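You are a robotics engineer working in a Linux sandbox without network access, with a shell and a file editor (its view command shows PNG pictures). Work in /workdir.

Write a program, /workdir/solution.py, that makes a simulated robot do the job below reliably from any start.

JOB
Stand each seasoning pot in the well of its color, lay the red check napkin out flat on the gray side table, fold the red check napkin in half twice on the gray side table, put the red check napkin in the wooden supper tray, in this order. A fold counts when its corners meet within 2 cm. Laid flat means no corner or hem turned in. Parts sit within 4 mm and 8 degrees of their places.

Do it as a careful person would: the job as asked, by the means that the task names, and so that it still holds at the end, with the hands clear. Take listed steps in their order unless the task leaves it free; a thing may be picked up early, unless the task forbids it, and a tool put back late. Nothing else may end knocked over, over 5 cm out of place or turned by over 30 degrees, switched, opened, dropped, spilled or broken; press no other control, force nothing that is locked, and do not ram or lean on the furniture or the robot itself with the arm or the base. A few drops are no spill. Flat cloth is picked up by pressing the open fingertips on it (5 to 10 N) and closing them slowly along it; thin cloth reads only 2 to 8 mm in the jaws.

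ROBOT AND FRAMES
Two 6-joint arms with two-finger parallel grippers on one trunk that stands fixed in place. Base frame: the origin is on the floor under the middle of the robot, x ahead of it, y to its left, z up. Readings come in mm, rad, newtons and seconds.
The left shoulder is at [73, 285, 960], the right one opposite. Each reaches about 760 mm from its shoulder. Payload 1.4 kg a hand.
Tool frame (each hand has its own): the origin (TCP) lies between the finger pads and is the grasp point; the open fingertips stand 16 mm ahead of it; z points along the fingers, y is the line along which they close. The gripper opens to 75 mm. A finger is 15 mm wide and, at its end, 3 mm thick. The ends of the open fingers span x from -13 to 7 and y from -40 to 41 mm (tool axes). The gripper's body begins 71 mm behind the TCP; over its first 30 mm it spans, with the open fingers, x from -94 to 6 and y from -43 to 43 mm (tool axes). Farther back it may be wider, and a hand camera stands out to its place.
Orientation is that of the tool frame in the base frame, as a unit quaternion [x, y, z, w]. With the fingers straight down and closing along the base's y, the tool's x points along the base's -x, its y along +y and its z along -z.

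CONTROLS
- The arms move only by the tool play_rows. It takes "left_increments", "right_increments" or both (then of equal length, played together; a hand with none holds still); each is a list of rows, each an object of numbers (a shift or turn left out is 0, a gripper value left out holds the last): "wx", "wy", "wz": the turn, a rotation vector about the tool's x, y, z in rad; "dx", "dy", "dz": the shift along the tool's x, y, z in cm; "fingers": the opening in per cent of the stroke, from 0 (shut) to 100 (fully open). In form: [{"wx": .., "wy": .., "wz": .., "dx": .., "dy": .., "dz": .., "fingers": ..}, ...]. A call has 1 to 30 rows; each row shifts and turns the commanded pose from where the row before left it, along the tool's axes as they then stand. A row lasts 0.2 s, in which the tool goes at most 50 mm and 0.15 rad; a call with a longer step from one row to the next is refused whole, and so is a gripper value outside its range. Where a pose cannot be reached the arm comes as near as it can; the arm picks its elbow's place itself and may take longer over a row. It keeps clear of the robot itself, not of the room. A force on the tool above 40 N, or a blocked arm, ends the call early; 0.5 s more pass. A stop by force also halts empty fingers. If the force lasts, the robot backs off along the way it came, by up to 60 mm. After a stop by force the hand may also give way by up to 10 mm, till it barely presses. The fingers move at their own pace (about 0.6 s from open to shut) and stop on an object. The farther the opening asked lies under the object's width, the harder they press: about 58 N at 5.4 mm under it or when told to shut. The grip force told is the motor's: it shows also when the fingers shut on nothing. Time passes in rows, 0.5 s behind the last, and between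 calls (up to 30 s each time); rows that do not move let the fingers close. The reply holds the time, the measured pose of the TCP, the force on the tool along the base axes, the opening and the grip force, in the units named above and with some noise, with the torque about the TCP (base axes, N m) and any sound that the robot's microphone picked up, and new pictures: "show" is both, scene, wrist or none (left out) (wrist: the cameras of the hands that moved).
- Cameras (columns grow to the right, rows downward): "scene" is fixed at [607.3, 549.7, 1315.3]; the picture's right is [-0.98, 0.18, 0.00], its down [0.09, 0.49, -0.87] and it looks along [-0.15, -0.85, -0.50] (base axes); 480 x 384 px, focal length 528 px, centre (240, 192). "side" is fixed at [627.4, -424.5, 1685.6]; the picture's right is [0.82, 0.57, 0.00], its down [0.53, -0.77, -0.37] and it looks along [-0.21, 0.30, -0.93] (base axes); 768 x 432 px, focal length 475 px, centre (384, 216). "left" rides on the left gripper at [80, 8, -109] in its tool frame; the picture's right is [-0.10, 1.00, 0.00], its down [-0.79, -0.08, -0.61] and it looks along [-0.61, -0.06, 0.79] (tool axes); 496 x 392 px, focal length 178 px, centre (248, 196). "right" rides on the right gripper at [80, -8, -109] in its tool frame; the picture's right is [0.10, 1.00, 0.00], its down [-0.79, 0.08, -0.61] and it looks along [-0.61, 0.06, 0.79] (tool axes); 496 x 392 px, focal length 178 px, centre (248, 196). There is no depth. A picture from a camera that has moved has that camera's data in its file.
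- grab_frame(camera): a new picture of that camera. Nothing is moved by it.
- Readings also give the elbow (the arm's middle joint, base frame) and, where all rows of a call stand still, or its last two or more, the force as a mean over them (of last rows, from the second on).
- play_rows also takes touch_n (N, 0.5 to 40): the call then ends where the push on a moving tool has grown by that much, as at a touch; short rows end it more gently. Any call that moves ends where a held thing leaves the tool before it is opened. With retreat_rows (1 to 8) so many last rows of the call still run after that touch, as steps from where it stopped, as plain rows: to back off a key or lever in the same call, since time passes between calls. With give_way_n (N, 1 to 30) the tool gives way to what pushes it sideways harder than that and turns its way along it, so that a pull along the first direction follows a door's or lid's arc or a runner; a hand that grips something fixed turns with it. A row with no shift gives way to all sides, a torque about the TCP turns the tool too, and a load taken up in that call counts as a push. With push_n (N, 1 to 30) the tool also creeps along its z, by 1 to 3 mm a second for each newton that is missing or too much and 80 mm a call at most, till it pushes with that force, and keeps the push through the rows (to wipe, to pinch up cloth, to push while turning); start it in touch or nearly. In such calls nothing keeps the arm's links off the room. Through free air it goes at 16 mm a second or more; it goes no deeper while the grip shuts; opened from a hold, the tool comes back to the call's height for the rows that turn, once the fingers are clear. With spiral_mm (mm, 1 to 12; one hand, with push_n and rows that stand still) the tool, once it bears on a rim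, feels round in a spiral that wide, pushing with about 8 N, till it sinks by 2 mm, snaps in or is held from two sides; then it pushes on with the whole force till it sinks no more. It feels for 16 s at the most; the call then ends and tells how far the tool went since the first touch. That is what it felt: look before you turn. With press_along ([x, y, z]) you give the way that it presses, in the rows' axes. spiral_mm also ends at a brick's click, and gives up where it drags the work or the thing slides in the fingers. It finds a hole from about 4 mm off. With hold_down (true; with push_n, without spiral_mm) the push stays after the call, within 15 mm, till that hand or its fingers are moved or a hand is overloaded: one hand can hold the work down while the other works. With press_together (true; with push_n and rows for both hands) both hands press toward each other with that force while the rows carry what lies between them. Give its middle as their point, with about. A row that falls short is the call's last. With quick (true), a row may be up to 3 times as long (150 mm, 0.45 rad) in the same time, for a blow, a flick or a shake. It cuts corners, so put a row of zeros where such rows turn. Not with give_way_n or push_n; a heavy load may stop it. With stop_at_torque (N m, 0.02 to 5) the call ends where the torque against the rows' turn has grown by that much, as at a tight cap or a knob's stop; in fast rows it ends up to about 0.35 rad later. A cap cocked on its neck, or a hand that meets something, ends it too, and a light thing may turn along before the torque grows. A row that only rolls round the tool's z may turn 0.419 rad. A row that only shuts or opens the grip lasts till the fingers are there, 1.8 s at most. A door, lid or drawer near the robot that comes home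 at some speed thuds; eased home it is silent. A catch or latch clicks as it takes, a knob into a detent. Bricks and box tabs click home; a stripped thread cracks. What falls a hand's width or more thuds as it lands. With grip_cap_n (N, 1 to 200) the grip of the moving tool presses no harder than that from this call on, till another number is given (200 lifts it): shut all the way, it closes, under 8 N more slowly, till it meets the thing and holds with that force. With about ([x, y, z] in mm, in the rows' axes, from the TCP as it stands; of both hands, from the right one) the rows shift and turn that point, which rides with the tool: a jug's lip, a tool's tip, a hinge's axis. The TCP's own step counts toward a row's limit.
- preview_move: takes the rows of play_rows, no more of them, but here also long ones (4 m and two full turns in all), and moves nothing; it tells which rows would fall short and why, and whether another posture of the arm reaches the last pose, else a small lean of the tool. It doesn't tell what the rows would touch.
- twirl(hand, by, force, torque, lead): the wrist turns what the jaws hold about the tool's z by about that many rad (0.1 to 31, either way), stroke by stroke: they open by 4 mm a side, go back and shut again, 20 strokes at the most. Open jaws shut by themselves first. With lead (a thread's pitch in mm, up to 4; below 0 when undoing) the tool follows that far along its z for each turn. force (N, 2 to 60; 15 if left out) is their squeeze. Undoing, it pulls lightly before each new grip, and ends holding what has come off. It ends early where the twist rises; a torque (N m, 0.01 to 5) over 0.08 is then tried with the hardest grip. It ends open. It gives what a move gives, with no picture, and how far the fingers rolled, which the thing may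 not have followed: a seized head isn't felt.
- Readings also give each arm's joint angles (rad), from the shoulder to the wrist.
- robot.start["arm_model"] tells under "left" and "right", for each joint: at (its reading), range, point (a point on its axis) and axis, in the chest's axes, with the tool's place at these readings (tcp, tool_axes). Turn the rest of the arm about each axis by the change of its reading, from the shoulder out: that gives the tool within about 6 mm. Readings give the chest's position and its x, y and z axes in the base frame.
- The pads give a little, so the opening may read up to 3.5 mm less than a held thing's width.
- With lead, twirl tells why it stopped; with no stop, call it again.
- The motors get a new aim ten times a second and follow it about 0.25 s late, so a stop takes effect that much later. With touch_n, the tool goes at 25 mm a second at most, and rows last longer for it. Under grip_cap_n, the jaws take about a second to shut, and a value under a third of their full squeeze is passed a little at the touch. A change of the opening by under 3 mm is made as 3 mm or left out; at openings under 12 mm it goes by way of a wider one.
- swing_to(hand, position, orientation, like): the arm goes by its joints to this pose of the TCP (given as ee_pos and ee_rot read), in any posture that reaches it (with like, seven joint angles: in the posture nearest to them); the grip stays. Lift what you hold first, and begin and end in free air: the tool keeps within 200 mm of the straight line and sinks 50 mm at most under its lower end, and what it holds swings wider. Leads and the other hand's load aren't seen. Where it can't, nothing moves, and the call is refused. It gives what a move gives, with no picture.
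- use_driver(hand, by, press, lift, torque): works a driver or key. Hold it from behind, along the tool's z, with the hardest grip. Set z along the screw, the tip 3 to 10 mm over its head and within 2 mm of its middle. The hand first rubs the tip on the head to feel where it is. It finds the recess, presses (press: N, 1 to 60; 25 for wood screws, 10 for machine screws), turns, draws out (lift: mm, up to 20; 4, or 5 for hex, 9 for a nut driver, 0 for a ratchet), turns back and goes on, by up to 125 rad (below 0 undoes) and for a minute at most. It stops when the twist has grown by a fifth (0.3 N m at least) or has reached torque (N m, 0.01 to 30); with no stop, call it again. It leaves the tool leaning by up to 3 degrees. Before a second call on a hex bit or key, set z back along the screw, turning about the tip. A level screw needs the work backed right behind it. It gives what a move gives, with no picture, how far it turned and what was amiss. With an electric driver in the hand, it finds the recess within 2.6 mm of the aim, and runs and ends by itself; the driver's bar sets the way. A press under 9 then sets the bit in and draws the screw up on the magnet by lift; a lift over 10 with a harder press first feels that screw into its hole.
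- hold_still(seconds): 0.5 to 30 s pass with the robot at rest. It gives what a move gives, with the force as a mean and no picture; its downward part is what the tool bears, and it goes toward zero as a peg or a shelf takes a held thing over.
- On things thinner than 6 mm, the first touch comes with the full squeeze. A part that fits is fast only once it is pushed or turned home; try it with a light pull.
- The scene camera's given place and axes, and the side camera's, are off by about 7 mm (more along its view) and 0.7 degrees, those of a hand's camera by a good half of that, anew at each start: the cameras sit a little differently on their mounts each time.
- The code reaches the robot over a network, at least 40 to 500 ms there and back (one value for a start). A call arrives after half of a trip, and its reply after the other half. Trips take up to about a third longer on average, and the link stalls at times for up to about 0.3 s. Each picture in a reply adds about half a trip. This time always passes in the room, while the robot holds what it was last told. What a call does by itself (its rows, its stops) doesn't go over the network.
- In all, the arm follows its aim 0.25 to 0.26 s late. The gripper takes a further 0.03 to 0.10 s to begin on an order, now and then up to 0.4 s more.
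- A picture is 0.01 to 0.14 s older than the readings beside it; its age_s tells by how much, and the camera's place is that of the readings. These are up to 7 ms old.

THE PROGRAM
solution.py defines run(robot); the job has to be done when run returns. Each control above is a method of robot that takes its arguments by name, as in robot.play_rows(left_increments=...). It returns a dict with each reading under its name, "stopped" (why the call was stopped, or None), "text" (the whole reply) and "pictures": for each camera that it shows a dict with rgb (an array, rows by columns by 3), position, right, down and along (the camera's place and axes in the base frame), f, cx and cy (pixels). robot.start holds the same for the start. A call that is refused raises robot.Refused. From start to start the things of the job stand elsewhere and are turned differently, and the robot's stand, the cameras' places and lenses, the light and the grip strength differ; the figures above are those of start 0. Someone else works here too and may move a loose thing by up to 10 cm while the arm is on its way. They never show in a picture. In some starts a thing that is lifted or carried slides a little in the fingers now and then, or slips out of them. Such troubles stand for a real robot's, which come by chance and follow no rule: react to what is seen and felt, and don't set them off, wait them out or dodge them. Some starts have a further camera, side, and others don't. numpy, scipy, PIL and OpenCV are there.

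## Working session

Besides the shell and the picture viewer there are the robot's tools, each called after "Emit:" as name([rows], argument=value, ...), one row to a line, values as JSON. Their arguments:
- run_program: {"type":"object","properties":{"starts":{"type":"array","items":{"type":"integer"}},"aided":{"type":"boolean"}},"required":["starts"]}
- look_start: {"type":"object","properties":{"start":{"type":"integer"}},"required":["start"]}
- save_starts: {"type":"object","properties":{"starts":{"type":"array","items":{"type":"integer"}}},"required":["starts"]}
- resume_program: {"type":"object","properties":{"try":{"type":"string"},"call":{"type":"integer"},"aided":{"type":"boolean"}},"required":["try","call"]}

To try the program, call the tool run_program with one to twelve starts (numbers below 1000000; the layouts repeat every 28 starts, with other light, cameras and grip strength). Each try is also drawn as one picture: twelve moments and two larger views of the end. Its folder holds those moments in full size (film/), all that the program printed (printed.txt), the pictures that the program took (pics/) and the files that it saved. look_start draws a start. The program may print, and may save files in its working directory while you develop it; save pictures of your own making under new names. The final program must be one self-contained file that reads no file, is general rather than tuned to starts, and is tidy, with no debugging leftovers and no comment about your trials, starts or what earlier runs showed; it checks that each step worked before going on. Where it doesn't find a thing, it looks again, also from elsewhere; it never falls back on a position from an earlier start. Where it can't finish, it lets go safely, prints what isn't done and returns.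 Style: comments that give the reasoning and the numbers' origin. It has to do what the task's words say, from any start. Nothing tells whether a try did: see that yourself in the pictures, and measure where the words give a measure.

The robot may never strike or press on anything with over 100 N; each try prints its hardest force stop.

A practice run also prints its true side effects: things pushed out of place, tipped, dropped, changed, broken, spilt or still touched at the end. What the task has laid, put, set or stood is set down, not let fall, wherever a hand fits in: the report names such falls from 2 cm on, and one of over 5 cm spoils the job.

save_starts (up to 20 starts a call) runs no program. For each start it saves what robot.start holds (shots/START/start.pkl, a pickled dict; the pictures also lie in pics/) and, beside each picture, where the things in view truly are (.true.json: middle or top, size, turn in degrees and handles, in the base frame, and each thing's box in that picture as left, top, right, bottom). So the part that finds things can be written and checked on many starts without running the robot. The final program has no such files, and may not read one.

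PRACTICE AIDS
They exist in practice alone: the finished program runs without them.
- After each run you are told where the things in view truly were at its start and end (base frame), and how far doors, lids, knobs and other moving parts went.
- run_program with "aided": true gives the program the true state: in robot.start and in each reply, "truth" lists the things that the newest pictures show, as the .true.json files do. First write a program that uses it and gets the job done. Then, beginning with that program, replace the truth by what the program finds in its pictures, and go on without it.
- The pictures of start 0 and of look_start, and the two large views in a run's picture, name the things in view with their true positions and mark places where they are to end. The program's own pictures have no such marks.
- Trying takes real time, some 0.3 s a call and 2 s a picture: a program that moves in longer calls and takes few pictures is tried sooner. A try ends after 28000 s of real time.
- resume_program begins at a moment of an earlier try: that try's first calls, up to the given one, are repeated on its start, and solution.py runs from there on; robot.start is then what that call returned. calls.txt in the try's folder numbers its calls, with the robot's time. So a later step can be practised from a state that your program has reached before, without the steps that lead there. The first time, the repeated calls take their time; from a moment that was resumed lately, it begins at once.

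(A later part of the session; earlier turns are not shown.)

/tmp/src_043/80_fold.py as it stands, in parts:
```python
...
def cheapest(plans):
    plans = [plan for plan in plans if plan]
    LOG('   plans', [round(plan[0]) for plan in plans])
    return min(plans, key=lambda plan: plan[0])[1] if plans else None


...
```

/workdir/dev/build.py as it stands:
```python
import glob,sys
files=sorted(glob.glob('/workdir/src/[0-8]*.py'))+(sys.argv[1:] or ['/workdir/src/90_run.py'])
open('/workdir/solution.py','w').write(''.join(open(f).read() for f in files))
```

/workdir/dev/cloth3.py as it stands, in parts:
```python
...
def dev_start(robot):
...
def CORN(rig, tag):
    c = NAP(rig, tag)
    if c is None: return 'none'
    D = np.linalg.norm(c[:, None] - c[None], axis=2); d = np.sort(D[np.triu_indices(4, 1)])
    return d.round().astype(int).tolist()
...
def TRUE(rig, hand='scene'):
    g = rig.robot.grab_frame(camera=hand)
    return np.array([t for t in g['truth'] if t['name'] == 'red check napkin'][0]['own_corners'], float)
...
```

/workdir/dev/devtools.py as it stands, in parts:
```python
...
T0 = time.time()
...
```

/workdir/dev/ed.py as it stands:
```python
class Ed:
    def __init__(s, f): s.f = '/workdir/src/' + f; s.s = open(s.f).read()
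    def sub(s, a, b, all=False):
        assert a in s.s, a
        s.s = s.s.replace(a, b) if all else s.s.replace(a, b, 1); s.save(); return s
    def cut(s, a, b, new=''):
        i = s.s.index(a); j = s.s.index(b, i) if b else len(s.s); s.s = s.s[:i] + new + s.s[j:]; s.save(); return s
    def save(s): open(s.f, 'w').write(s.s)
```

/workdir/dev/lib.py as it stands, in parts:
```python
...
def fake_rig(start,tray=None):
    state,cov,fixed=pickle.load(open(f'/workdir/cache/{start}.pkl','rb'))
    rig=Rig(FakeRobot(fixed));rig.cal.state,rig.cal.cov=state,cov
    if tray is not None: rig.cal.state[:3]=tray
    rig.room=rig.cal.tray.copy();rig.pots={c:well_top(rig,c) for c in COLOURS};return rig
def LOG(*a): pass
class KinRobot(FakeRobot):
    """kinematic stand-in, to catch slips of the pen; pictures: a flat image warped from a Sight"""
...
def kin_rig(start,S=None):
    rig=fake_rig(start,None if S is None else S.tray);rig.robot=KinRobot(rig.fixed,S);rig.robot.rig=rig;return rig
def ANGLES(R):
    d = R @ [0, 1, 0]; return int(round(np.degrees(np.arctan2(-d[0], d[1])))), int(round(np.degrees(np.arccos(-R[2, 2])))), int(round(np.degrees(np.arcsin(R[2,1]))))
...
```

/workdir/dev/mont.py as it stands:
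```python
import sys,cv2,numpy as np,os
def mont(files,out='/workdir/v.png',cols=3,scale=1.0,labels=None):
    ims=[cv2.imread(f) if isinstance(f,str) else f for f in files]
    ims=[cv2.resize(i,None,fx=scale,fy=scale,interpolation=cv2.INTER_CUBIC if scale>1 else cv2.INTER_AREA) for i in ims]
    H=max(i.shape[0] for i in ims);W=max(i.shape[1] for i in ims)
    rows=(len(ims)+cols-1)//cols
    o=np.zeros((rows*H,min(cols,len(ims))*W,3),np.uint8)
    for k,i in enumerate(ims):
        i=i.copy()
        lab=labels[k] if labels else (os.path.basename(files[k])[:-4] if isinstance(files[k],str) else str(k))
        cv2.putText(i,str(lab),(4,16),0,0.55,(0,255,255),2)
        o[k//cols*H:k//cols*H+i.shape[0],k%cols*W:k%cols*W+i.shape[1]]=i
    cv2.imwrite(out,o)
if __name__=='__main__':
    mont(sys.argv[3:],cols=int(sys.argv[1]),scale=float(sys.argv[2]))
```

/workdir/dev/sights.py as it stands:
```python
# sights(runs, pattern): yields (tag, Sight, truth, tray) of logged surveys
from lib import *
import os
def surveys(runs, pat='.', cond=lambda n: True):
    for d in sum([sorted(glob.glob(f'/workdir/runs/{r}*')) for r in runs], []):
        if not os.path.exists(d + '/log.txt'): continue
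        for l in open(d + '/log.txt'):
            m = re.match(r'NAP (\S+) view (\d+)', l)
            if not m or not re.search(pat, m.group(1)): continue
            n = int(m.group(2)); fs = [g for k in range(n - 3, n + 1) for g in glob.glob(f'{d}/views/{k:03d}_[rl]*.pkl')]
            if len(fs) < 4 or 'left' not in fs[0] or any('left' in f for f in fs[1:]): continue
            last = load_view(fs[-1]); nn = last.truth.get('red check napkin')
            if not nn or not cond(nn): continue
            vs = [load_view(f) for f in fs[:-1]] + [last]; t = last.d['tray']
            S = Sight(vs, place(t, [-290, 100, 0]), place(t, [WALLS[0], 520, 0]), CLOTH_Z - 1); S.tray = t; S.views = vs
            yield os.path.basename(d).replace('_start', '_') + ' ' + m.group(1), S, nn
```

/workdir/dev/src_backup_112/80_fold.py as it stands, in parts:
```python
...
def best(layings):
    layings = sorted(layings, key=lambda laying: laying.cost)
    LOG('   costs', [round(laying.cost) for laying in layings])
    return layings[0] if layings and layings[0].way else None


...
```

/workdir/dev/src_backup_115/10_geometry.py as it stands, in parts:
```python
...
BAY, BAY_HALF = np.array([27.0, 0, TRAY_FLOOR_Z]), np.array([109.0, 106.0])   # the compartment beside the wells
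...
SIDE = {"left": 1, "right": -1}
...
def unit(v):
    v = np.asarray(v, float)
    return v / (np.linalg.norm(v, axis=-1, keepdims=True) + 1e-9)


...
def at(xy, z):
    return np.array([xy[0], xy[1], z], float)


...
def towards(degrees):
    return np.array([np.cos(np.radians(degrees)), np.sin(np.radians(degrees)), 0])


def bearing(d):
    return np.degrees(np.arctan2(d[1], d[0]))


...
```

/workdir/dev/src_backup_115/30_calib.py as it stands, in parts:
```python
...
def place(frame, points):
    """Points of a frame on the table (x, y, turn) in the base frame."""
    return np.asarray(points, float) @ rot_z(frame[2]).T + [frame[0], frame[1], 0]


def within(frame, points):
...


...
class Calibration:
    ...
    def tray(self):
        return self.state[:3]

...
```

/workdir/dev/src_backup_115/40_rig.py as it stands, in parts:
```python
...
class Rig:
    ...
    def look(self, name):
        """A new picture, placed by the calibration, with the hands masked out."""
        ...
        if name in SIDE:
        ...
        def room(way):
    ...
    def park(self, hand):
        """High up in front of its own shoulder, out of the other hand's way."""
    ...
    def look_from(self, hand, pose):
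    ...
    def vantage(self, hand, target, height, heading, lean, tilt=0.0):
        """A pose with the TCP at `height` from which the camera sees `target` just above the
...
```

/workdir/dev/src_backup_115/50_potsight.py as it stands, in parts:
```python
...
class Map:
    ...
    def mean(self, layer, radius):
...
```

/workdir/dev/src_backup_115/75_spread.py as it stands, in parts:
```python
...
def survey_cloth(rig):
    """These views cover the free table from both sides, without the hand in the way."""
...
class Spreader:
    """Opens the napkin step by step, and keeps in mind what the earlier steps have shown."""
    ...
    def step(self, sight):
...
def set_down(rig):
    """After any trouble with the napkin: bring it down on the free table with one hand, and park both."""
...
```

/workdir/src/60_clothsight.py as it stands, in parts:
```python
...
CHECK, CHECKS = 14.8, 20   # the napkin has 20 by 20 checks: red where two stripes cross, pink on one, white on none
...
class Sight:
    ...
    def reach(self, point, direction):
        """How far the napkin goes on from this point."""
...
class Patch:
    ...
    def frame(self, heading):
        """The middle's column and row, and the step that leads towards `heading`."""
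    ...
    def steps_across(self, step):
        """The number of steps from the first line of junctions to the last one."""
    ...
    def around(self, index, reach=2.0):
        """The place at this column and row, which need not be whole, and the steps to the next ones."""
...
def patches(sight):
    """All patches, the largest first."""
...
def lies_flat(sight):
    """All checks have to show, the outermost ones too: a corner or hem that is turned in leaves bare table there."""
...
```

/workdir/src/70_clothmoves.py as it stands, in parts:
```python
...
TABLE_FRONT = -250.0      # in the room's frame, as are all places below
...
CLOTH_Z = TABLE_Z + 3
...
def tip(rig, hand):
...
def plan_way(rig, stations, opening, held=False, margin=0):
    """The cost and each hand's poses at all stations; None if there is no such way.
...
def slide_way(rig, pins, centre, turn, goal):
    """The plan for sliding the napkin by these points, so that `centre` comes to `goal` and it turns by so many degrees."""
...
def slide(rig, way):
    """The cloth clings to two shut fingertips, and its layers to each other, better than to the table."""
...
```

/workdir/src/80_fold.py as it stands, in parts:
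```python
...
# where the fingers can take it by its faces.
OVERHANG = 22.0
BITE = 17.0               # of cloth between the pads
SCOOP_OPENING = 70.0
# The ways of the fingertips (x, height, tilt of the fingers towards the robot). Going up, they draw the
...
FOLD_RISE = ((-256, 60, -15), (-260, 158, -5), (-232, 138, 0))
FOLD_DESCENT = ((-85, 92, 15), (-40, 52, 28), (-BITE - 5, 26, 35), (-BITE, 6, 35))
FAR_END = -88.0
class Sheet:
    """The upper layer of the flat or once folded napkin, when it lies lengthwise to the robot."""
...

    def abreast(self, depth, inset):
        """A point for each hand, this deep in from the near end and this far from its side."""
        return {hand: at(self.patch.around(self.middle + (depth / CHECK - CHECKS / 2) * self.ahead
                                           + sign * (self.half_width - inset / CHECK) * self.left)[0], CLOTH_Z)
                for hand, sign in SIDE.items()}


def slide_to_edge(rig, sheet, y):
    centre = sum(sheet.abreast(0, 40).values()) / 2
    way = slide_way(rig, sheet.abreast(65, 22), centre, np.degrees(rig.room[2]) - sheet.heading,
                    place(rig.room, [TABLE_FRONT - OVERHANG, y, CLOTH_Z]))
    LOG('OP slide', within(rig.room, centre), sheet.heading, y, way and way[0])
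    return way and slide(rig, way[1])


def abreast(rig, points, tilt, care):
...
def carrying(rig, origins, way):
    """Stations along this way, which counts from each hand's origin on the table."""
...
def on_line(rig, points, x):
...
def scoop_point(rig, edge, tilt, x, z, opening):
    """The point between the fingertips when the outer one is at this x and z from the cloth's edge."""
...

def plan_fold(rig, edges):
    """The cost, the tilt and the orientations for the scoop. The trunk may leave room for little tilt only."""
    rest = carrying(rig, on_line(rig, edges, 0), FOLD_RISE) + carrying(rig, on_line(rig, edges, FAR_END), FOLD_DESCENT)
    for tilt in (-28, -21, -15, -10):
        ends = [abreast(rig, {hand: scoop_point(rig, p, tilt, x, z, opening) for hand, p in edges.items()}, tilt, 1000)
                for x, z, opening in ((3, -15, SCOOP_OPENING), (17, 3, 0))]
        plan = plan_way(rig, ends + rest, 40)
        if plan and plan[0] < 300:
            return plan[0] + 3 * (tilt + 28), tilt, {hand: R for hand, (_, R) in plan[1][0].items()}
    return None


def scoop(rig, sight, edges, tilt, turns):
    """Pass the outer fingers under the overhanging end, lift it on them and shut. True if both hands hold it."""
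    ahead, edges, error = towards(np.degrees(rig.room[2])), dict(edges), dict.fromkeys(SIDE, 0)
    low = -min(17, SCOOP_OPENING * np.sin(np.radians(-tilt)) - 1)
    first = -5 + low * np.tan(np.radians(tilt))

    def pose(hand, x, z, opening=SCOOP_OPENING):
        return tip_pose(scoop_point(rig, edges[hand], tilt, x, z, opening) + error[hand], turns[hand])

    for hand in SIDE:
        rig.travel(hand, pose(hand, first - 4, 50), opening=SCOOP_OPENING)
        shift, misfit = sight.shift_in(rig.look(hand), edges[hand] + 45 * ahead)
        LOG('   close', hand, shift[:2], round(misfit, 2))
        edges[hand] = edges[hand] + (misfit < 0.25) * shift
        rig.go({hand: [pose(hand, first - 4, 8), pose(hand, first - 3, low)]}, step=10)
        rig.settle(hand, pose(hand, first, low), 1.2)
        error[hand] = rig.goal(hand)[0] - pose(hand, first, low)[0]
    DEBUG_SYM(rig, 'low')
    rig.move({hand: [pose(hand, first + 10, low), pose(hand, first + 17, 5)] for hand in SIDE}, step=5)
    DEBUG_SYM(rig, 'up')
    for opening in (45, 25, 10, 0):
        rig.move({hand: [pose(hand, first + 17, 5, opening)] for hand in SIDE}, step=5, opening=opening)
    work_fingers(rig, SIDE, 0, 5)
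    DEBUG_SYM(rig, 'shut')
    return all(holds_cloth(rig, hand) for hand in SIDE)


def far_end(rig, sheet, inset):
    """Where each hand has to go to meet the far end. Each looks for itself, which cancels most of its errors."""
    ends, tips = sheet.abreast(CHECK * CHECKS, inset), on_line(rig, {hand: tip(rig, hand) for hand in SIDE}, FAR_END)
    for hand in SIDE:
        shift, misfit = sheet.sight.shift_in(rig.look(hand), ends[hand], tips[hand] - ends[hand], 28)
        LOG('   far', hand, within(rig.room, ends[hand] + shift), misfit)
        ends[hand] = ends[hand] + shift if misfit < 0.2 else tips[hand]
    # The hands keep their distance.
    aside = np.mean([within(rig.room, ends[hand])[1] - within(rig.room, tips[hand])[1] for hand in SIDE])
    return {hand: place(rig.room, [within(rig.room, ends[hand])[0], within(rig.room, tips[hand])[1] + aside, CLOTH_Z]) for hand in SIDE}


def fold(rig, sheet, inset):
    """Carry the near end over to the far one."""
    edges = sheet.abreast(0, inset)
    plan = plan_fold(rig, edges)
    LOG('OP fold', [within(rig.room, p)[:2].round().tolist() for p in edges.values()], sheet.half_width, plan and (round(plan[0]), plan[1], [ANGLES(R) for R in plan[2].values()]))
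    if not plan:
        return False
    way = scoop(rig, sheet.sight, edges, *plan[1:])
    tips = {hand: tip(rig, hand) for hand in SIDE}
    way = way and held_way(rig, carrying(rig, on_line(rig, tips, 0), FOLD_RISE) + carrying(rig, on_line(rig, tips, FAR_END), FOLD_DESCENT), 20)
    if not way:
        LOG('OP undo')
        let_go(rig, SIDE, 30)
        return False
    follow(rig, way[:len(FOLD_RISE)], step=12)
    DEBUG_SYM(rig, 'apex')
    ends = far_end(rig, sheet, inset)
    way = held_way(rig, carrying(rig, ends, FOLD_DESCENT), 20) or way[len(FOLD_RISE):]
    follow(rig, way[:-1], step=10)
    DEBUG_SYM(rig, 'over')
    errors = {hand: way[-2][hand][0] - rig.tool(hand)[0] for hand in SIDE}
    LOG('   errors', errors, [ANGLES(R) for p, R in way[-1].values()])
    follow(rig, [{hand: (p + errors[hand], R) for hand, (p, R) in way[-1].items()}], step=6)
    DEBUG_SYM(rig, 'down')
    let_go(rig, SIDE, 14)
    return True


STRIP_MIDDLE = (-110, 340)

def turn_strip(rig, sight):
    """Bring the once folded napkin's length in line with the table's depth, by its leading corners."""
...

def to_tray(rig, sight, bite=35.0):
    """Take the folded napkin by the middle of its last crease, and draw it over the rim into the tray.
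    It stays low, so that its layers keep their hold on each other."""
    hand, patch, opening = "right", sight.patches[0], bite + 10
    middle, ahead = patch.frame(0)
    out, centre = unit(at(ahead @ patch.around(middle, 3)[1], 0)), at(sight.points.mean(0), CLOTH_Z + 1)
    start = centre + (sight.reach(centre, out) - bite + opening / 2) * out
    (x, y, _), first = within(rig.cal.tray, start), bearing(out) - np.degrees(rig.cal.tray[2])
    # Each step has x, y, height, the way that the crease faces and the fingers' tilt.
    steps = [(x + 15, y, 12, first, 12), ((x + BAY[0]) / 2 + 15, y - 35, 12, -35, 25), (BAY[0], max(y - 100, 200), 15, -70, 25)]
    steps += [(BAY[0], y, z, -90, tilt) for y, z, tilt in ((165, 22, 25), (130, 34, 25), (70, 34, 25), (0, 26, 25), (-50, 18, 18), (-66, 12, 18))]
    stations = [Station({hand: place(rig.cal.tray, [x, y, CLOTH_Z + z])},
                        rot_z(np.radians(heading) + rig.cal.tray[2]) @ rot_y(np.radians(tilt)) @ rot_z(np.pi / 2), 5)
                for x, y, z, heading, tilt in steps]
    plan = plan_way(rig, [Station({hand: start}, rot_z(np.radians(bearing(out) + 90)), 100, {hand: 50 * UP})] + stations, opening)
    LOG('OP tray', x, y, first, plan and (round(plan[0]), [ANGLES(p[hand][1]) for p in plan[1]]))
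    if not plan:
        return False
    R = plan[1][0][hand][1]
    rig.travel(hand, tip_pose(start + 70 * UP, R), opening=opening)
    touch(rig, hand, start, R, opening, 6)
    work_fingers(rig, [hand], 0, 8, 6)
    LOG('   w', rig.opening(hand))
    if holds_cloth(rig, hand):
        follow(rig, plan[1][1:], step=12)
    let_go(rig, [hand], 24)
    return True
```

View /workdir/v.png

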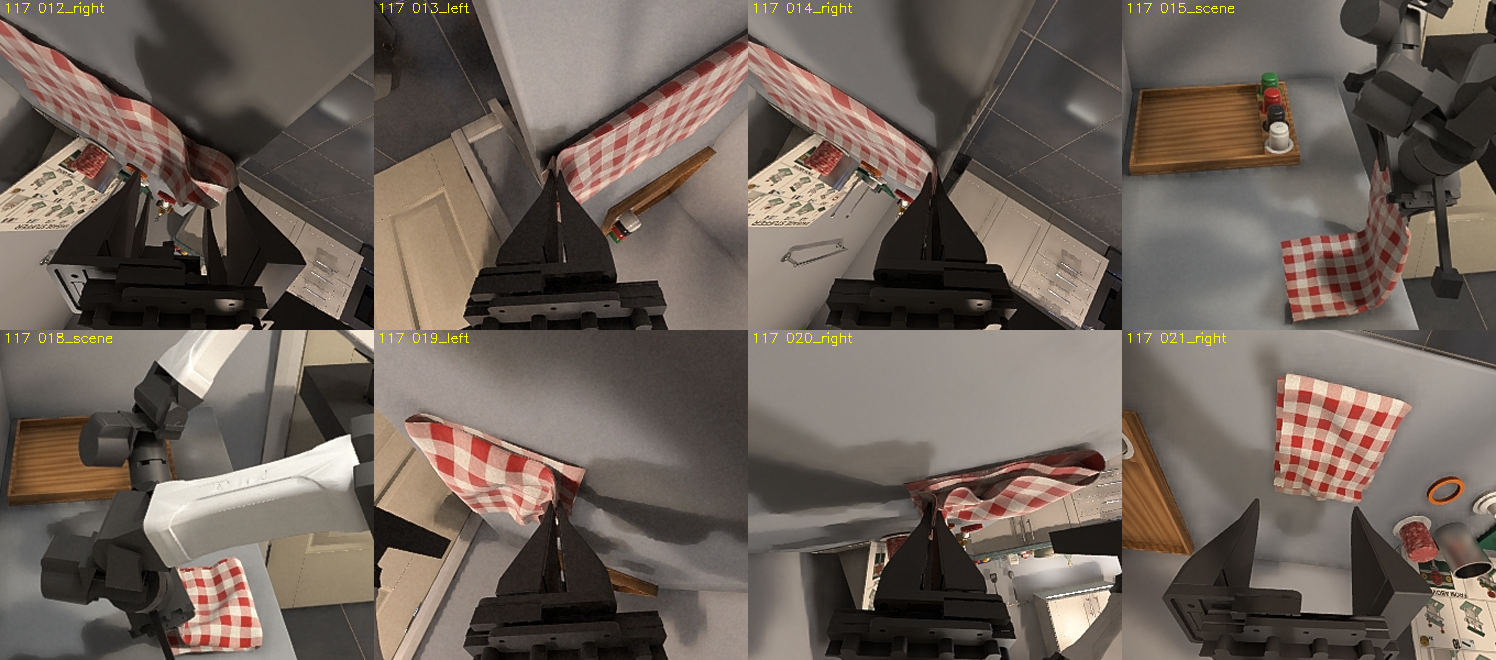

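```bash
cd /workdir; python3 - <<'E'
import sys; sys.path.insert(0,'dev')
from ed import Ed
e=Ed('80_fold.py')
e.cut('BITE = ','SCOOP_OPENING').sub('FOLD_DESCENT = ((-85, 92, 15), (-40, 52, 28), (-BITE - 5, 26, 35), (-BITE, 6, 35))','FOLD_DESCENT = ((-100, 88, 15), (-60, 52, 28), (-40, 26, 35), (-35, 6, 35))\nINNER_GAIN = 8.0          # the inner of two layers has the shorter way round the crease')
e.sub('''        edges[hand] = edges[hand] + (misfit < 0.25) * shift
''','''        edges[hand] = edges[hand] + (misfit < 0.25) * (shift @ ahead) * ahead   # the slanting view misjudges the rest
''')
e.cut('def slide_to_edge','def abreast','''def slide_to_edge(rig, sheet):
    """Lay the near end over the table's edge, where both hands can fold it best."""
    centre, plans = sum(sheet.abreast(0, 40).values()) / 2, []
    for y in (313, 335, 352) if sheet.half_width > 7 else (300, 340, 380):
        edges = {hand: place(rig.room, [TABLE_FRONT - OVERHANG, y + sign * (CHECK * sheet.half_width - INSET), CLOTH_Z])
                 for hand, sign in SIDE.items()}
        folding = plan_fold(rig, edges)
        sliding = folding and slide_way(rig, sheet.abreast(65, INSET), centre, np.degrees(rig.room[2]) - sheet.heading,
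                                        sum(edges.values()) / 2)
        plans.append(sliding and (folding[0] + sliding[0], sliding[1]))
    LOG('OP slide', within(rig.room, centre), sheet.heading)
    way = cheapest(plans)
    return way and slide(rig, way)


''')
e.sub('OVERHANG = 22.0','OVERHANG = 22.0\nINSET = 22.0              # of the fingers from the corners')
e.sub('def far_end(rig, sheet, inset)','def far_end(rig, sheet)').sub('CHECKS, inset), on_line','CHECKS, INSET), on_line')
e.cut('def fold(rig','    way = scoop','''def fold(rig, sheet):
    """Carry the near end over to the far one, or first bring it to where it can be taken."""
    edges = sheet.abreast(0, INSET)
    plan = all(-9 < TABLE_FRONT - OVERHANG - within(rig.room, p)[0] < 13 for p in edges.values()) and plan_fold(rig, edges)
    if not plan:
        return slide_to_edge(rig, sheet)
    LOG('OP fold', [within(rig.room, p)[:2].round().tolist() for p in edges.values()], sheet.half_width, plan and (round(plan[0]), plan[1], [ANGLES(R) for R in plan[2].values()]))
''')
e.sub('''    ends = far_end(rig, sheet, inset)
''','''    short = INNER_GAIN * (sheet.half_width < 7) * towards(np.degrees(rig.room[2]))
    ends = {hand: point - short for hand, point in far_end(rig, sheet).items()}
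''')
e.sub('STRIP_MIDDLE = (-110, 340)','STRIP_MIDDLE = (-112, 340)')
e.cut('def to_tray','    stations = ','''def to_tray(rig, sight, bite=35.0):
    """Take the folded napkin by the middle of the crease on its right side, and draw it over the rim into the tray.
    It stays low, so that its layers keep their hold on each other."""
    hand, patch, opening = "right", sight.patches[0], bite + 10
    middle, right = patch.frame(-90)
    out, centre = unit(at(right @ patch.around(middle, 3)[1], 0)), at(sight.points.mean(0), CLOTH_Z + 1)
    start = centre + (sight.reach(centre, out) - bite + opening / 2) * out
    (x, y, _), first = within(rig.cal.tray, start), bearing(out) - np.degrees(rig.cal.tray[2])
    # Each step has x, y, height, the way that the crease faces and the fingers' tilt.
    steps = [(x + 5, y - 5, 12, first, 12), (x + 60, y - 10, 12, -45, 20), (BAY[0] - 15, 205, 12, -45, 25), (BAY[0] + 5, 180, 15, -70, 25)]
    steps += [(BAY[0], y, z, -90, tilt) for y, z, tilt in ((155, 24, 25), (125, 34, 25), (70, 34, 25), (0, 26, 25), (-50, 18, 18), (-66, 12, 18))]
''')
E
cat > dev/e50.py <<'E'
CAL_RUN = None
LIMIT = 2300
def DEBUG_SYM(rig, tag):
    c = within(rig.room, TRUE(rig) + [3, 0, 0]) - [0, 0, 740] if tag != 'up' else 0
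    if tag != 'up': LOG('  ', tag, 'w', rig.opening('left'), rig.opening('right'), 'tips', *[within(rig.room, tip(rig, h)) - [0, 0, 740] for h in SIDE], c.round().astype(int).tolist())
    if tag in ('down',): rig.look('left'); rig.look('right')
def state(rig, sight):
    c = rig.corners; D = np.linalg.norm(c[:, None] - c[None], axis=2); d = np.sort(D[np.triu_indices(4, 1)])
    p = sight.patches[0] if sight.patches else None
    if lies_flat(sight): return 'flat', d[0]
    if p and d[5] < 55 and 0.2 < rig.open < 0.33 and len(p.nodes) > 40: return 'square', d[5]
    if p and d[1] < 40 and d[2] > 260 and rig.open > 0.44 and len(p.nodes) > 120:
        return 'strip' if p.steps_across(p.frame(0)[1]) > 13 else 'across', d[1]
    return 'open', rig.open if d[5] > 80 else d[5]
def run(robot):
    rig = dev_start(robot); spreader = Spreader(rig); hist = []
    while True:
        try:
            sight = survey_cloth(rig); CORN(rig, 'op%d' % len(hist)); kind, value = state(rig, sight)
            hist.append(f'{kind[:2]}{value:.0f}' if value > 1 else str(value)); LOG('STATE', kind, value, [len(p.nodes) for p in sight.patches][:3])
            if time.time() - T0 > LIMIT + 900 * (kind != 'open'): break
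            if kind != 'open': spreader = Spreader(rig)
            if kind in ('flat', 'strip'): fold(rig, Sheet(sight))
            elif kind == 'across': turn_strip(rig, sight)
            elif kind == 'square':
                if to_tray(rig, sight):
                    rig.look_from('right', rig.vantage('right', place(rig.room, BAY), 930, 0, 5)); hist.append(CORN(rig, 'tray'))
                    rig.look_from('right', rig.vantage('right', place(rig.room, BAY + [40, 0, 0]), 930, 10, 10)); rig.park('right')
                break
            else: spreader.step(sight)
        except Trouble as e:
            LOG('TROUBLE', e); hist.append('(' + str(e)[:40] + ')')
            try: set_down(rig)
            except Trouble as e: hist.append('END ' + str(e)); break
    print(*hist)
E
cat > dev/t57.py <<'E'
from sights import *
import lib,time
lib.LOG=print
for w in sys.argv[1:]:
  r,op,what=w.split(':')
  for tag,S,nn in list(surveys([r],op+'$'))[:2]:
    rig=kin_rig(int(r.split('start')[1]),S); t=time.time(); print('==',tag)
    fold(rig,Sheet(S)) if what=='f' else turn_strip(rig,S) if what=='t' else to_tray(rig,S)
    print(time.time()-t)
E
grep -h "^NAP" runs/109_start108/log.txt runs/083_start108/log.txt runs/082_start106/log.txt | cut -c1-110; cd dev; python3 t57.py 117_start108:op:f 109_start108:laid:y 083_start108:fold1:t 2>&1 | cut -c1-250
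```

```text
NAP before view 4 [[-219, 261, 741], [62, 266, 741], [66, 260, 741], [-222, 258, 745]] 0.48 756.0 sides [6, 28
NAP laid view 7 [[-175, 249, 741], [-192, 296, 743], [-193, 290, 741], [-176, 249, 744]] 0.28 768.0 sides [3, 
NAP closed view 10 [[-177, 252, 741], [-191, 288, 749], [-188, 283, 750], [-179, 254, 743]] 0.27 771.0 sides [
NAP at rim view 16 [[-79, 263, 741], [-55, 294, 747], [-59, 291, 748], [-77, 263, 743]] 0.25 782.0 sides [3, 4
NAP in view 17 [[-49, 64, 747], [-21, 88, 752], [-26, 89, 753], [-48, 64, 750]] 0.25 777.0 sides [3, 37, 5, 33
NAP tray view 18 [[-49, 65, 747], [-21, 88, 752], [-26, 89, 753], [-48, 65, 750]] 0.27 770.0 sides [3, 37, 5, 
NAP before view 4 [[-194, 457, 741], [-202, 179, 741], [-209, 175, 741], [-190, 463, 742]] 0.49 757.0 sides [7
NAP turned view 8 [[-219, 261, 741], [62, 266, 741], [66, 260, 741], [-222, 258, 745]] 0.48 756.0 sides [6, 28
NAP bitten view 3 [[-208, 383, 741], [51, 384, 741], [58, 378, 748], [-204, 388, 753]] 0.46 766.0 sides [14, 2
NAP up view 4 [[-217, 384, 847], [-23, 393, 742], [-16, 387, 749], [-220, 392, 870]] 0.35 883.0 sides [25, 221
NAP over view 5 [[-28, 381, 744], [-22, 394, 741], [-14, 387, 741], [-42, 391, 761]] 0.21 771.0 sides [24, 15,
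NAP step view 8 [[-30, 382, 746], [-23, 396, 741], [-15, 392, 743], [-35, 391, 770]] 0.22 774.0 sides [26, 16,
NAP step view 11 [[-28, 374, 746], [-24, 394, 741], [-15, 391, 743], [-31, 379, 769]] 0.22 772.0 sides [24, 21
NAP step view 14 [[-5, 373, 746], [-19, 389, 741], [-9, 387, 743], [-7, 378, 781]] 0.22 781.0 sides [35, 22, 1
NAP done view 19 [[-13, 372, 747], [-19, 389, 741], [-9, 387, 743], [-8, 379, 781]] 0.22 781.0 sides [35, 19, 
== 117_108 op
OP slide [-215.74  332.3   743.  ] 1.1629177400266575
   plans [63, 46, 48]
   slide [([-152.0, 384.0], (-89, 20, 0)), ([-151.0, 279.0], (-42, 30, 30))] {'left': np.float64(-2.979259293152154), 'right': np.float64(-3.00263303249244)}
   lag [array([ 0.03, -0.02, -2.92]), array([ 0.01,  0.  , -3.01])]
1.754805088043213
== 117_108 op
OP fold [[-275.0, 392.0], [-271.0, 289.0]] 5.0 (40, -28, [(-90, 39, 28), (90, 51, -28)])
   close left [0. 0.] 0.0
   close right [0. 0.] 0.0
   far left [-60.64 398.01 743.  ] 0.11730596607934658
   far right [-63.36 269.56 743.  ] 0.07513194820989398
   errors {'left': array([ 0.03, -0.01,  0.02]), 'right': array([ 0.01,  0.  , -0.01])} [(-80, 38, -22), (87, 39, 11)]
2.340986967086792
```

```bash
cd /workdir/dev; python3 t57.py 083_start108:before:t 2>&1 | cut -c1-250; cat > t58.py <<'E'
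from lib import *
import lib; lib.LOG=print
class P:
    def __init__(s,c,w): s.c=c;s.w=w
    def frame(s,h): return np.zeros(2),np.round(towards(h)[:2]).astype(int)
    def around(s,i,r=2): return s.c[:2]+CHECK*np.array(i),CHECK*np.eye(2)
    def steps_across(s,st): return s.w[int(st[1]!=0)]
class S:
    def __init__(s,rig,x,y,hx,hy):
        c=place(rig.room,[x,y,743]); s.patches=[P(c,(round(2*hx/CHECK)-2,round(2*hy/CHECK)-2))]
        s.xy=np.mgrid[-300:300:1.5,-300:300:1.5].transpose(1,2,0)+c[:2]; s.cloth=(abs(s.xy-c[:2])<[hx,hy]).all(2).astype(np.float32); s.points=s.xy[s.cloth>0]
    def reach(s,p,d): return 74
    def shift_in(s,v,p,g=np.zeros(3),m=0): return g,0.
for tx,ty in [(480,-330),(530,-380),(530,-480),(580,-330),(580,-480)]:
    for what in 'fFty':
        rig=fake_rig(108,np.array([tx,ty,0.]));rig.robot=KinRobot(rig.fixed,None);rig.robot.rig=rig; print('==',tx,ty,what)
        try:
            r=fold(rig,Sheet(S(rig,-100,335,148,148))) if what=='f' else fold(rig,Sheet(S(rig,-124,335,148,148))) if what=='F' else turn_strip(rig,S(rig,-157,335,74,148)) if what=='t' else to_tray(rig,S(rig,-157,340,74,74))
            if not r: print('FAILED')
        except Trouble as e: print('TROUBLE',e)
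E
python3 t58.py 2>&1 | grep -vE "lag|close|far|pressed|   w" | cut -c1-200
```

```text
== 083_108 before
OP turn 88
   plans [14, 14]
   slide [([-161.0, 419.0], (-58, 12, 0)), ([-95.0, 205.0], (-42, 16, 15))] {'left': np.float64(-2.981616901252437), 'right': np.float64(-3.0073301072233107)}
   lag [array([ 0.03, -0.03, -2.9 ]), array([ 0.01,  0.  , -3.02])]
0.7944765090942383
== 480 -330 f
OP slide [-248.  335.  743.] 0.0
   plans []
FAILED
== 480 -330 F
OP slide [-272.  335.  743.] 0.0
   plans []
FAILED
== 480 -330 t
OP turn 90
   plans [16, 16]
   slide [([-198.0, 449.0], (-59, 19, -15)), ([-116.0, 221.0], (-52, 19, 15))] {'left': np.float64(-2.990240873343396), 'right': np.float64(-3.003007580874055)}
== 480 -330 y
OP tray -157.0 278.5000000041554 -90.0 (12, [(0, 12, 0), (0, 17, 12), (45, 28, 20), (45, 37, 25), (20, 32, 25), (0, 28, 25), (0, 28, 25), (0, 28, 25), (0, 28, 25), (-3, 12, 3), (-3, 12, 3)])
== 530 -380 f
OP slide [-248.  335.  743.] 0.0
   plans [22, 25, 25]
   slide [([-183.0, 461.0], (-90, 4, 0)), ([-183.0, 209.0], (90, 12, 0))] {'left': np.float64(-2.986717312515907), 'right': np.float64(-3.0063126638864333)}
== 530 -380 F
OP fold [[-272.0, 461.0], [-272.0, 209.0]] 10.0 (24, -28, [(-90, 34, 28), (90, 28, -28)])
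   errors {'left': array([ 0.03, -0.02,  0.01]), 'right': array([ 0.01,  0.  , -0.01])} [(-89, 20, -20), (87, 23, 20)]
== 530 -380 t
OP turn 90
   plans [10, 10]
   slide [([-198.0, 449.0], (-55, 12, 0)), ([-116.0, 221.0], (-55, 4, 0))] {'left': np.float64(-2.9841797413164386), 'right': np.float64(-3.007456080719294)}
== 530 -380 y
OP tray -157.0 278.5000000041554 -90.0 (13, [(0, 12, 0), (0, 17, 12), (45, 28, 20), (45, 37, 25), (20, 32, 25), (0, 28, 25), (0, 28, 25), (0, 28, 25), (0, 32, 25), (-3, 12, 3), (-3, 12, 3)])
== 530 -480 f
OP slide [-248.  335.  743.] 0.0
   plans [210, 212, 31]
   slide [([-183.0, 461.0], (-90, 4, 0)), ([-183.0, 209.0], (90, 12, 0))] {'left': np.float64(-2.9840172576101622), 'right': np.float64(-3.005486325940069)}
== 530 -480 F
OP fold [[-272.0, 461.0], [-272.0, 209.0]] 10.0 (212, -28, [(-90, 39, 28), (90, 28, -28)])
   errors {'left': array([ 0.03, -0.02,  0.02]), 'right': array([ 0.01,  0.  , -0.01])} [(-84, 11, -6), (87, 23, 20)]
== 530 -480 t
OP turn 90
   plans [8, 8]
   slide [([-198.0, 449.0], (-59, 19, -15)), ([-116.0, 221.0], (-69, 16, 15))] {'left': np.float64(-2.982625258114581), 'right': np.float64(-3.0036032148464074)}
== 530 -480 y
OP tray -157.0 278.5000000041554 -90.0 (15, [(0, 12, 0), (0, 17, 12), (45, 28, 20), (45, 37, 25), (20, 32, 25), (0, 28, 25), (0, 28, 25), (0, 32, 25), (-5, 21, 11), (-5, 19, 4), (-7, 27, 5)])
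== 580 -330 f
OP slide [-248.  335.  743.] 0.0
   plans [10, 14, 13]
   slide [([-183.0, 461.0], (-90, 4, 0)), ([-183.0, 209.0], (90, 12, 0))] {'left': np.float64(-2.9856238985321397), 'right': np.float64(-3.008372355706797)}
== 580 -330 F
OP fold [[-272.0, 461.0], [-272.0, 209.0]] 10.0 (14, -28, [(-90, 30, 28), (90, 30, -28)])
   errors {'left': array([ 0.03, -0.01,  0.01]), 'right': array([ 0.01,  0.  , -0.01])} [(-89, 20, -20), (85, 27, 21)]
== 580 -330 t
OP turn 90
   plans [10, 10]
   slide [([-198.0, 449.0], (-55, 12, 0)), ([-116.0, 221.0], (-69, 16, 15))] {'left': np.float64(-2.9837923736690755), 'right': np.float64(-3.00560781737272)}
== 580 -330 y
OP tray -157.0 278.5000000041554 -90.0 (17, [(0, 12, 0), (0, 17, 12), (45, 28, 20), (38, 28, 12), (13, 28, 12), (0, 32, 25), (0, 32, 25), (0, 32, 25), (0, 32, 25), (-5, 19, 4), (-5, 19, 4)])
== 580 -480 f
OP slide [-248.  335.  743.] 0.0
   plans [25, 25, 21]
   slide [([-183.0, 461.0], (-90, 4, 0)), ([-183.0, 209.0], (90, 12, 0))] {'left': np.float64(-2.9823473589526657), 'right': np.float64(-3.007034834389515)}
== 580 -480 F
OP fold [[-272.0, 461.0], [-272.0, 209.0]] 10.0 (24, -28, [(-90, 30, 28), (90, 28, -28)])
   errors {'left': array([ 0.03, -0.02,  0.02]), 'right': array([ 0.01,  0.  , -0.01])} [(-84, 11, -6), (87, 23, 20)]
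== 580 -480 t
OP turn 90
   plans [8, 8]
   slide [([-198.0, 449.0], (-55, 12, 0)), ([-116.0, 221.0], (-69, 16, 15))] {'left': np.float64(-2.979579971964995), 'right': np.float64(-3.00515143869427)}
== 580 -480 y
OP tray -157.0 278.5000000041554 -90.0 (26, [(0, 12, 0), (0, 17, 12), (45, 28, 20), (38, 28, 12), (13, 28, 12), (0, 32, 25), (0, 37, 25), (0, 37, 25), (-7, 28, 12), (3, 26, -10), (3, 26, -10)])
```

```bash
cd /workdir; python3 - <<'E'
import sys; sys.path.insert(0,'dev')
from ed import Ed
e=Ed('80_fold.py')
e.cut('def plan_fold','def scoop(','''def fold_stations(rig, points, push):
    return carrying(rig, on_line(rig, points, push), FOLD_RISE) + carrying(rig, on_line(rig, points, FAR_END), FOLD_DESCENT)


def plan_fold(rig, edges):
    """The cost, the fingers' tilt, how far they push the end back before they shut, and their orientations.
    Where the table is close to the trunk, the wrists have room for little tilt only."""
    for tilt, push in ((-28, 0), (-21, 0), (-21, 10), (-15, 12), (-12, 20)):
        ends = [abreast(rig, {hand: scoop_point(rig, p, tilt, x, z, opening) for hand, p in edges.items()}, tilt, 3000)
                for x, z, opening in ((3, -15, SCOOP_OPENING), (17 + push, 3, 0))]
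        plan = plan_way(rig, ends + fold_stations(rig, edges, push), 40)
        if plan and plan[0] < 400:
            return plan[0] + 3 * (tilt + 28 + push), tilt, push, {hand: R for hand, (_, R) in plan[1][0].items()}
    return None


''')
e.sub('edges, tilt, turns)','edges, tilt, push, turns)').sub('first + 17, 5','first + 17 + push, 5',True)
e.sub('carrying(rig, on_line(rig, tips, 0), FOLD_RISE) + carrying(rig, on_line(rig, tips, FAR_END), FOLD_DESCENT)','fold_stations(rig, tips, plan[2])').sub('plan[1], [ANGLES(R) for R in plan[2]','plan[1:3], [ANGLES(R) for R in plan[3]')
E
cd dev; sed -i "s/for what in 'fFty'/for what in 'fFgG'/; s/turn_strip(rig,S(rig,-157,335,74,148)) if what=='t' else to_tray(rig,S(rig,-157,340,74,74))/fold(rig,Sheet(S(rig,-100 if what=='g' else -124,340,148,74)))/" t58.py;  python3 t58.py 2>&1 | grep -vE "lag|close|far|pressed|   w|slide|errors" | cut -c1-200
```

```text
== 480 -330 f
   plans [123, 122, 123]
== 480 -330 F
OP fold [[-272.0, 461.0], [-272.0, 209.0]] 10.0 (122, (-12, 20), [(-90, 17, 12), (90, 23, -12)])
== 480 -330 g
   plans [170, 161, 158]
== 480 -330 G
OP fold [[-272.0, 392.0], [-272.0, 288.0]] 5.0 (153, (-12, 20), [(-90, 30, 12), (90, 45, -12)])
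== 530 -380 f
   plans [22, 25, 25]
== 530 -380 F
OP fold [[-272.0, 461.0], [-272.0, 209.0]] 10.0 (24, (-28, 0), [(-90, 34, 28), (90, 28, -28)])
== 530 -380 g
   plans [76, 54, 53]
== 530 -380 G
OP fold [[-272.0, 392.0], [-272.0, 288.0]] 5.0 (49, (-28, 0), [(-90, 44, 28), (90, 44, -28)])
== 530 -480 f
   plans [39, 42, 31]
== 530 -480 F
OP fold [[-272.0, 461.0], [-272.0, 209.0]] 10.0 (42, (-21, 0), [(-90, 24, 21), (90, 21, -21)])
== 530 -480 g
   plans [83, 100, 106]
== 530 -480 G
OP fold [[-272.0, 392.0], [-272.0, 288.0]] 5.0 (92, (-21, 10), [(-90, 34, 21), (90, 48, -21)])
== 580 -330 f
   plans [10, 14, 13]
== 580 -330 F
OP fold [[-272.0, 461.0], [-272.0, 209.0]] 10.0 (14, (-28, 0), [(-90, 30, 28), (90, 30, -28)])
== 580 -330 g
   plans [60, 46, 44]
== 580 -330 G
OP fold [[-272.0, 392.0], [-272.0, 288.0]] 5.0 (41, (-28, 0), [(-90, 39, 28), (90, 51, -28)])
== 580 -480 f
   plans [25, 25, 21]
== 580 -480 F
OP fold [[-272.0, 461.0], [-272.0, 209.0]] 10.0 (24, (-28, 0), [(-90, 30, 28), (90, 28, -28)])
== 580 -480 g
   plans [58, 51, 53]
== 580 -480 G
OP fold [[-272.0, 392.0], [-272.0, 288.0]] 5.0 (46, (-28, 0), [(-90, 39, 28), (90, 51, -28)])
```

```bash
cd /workdir; python3 dev/build.py dev/devtools.py dev/cloth3.py dev/e50.py; python3 -m pyflakes solution.py 2>/dev/null | head
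```

```text
(no output)
```

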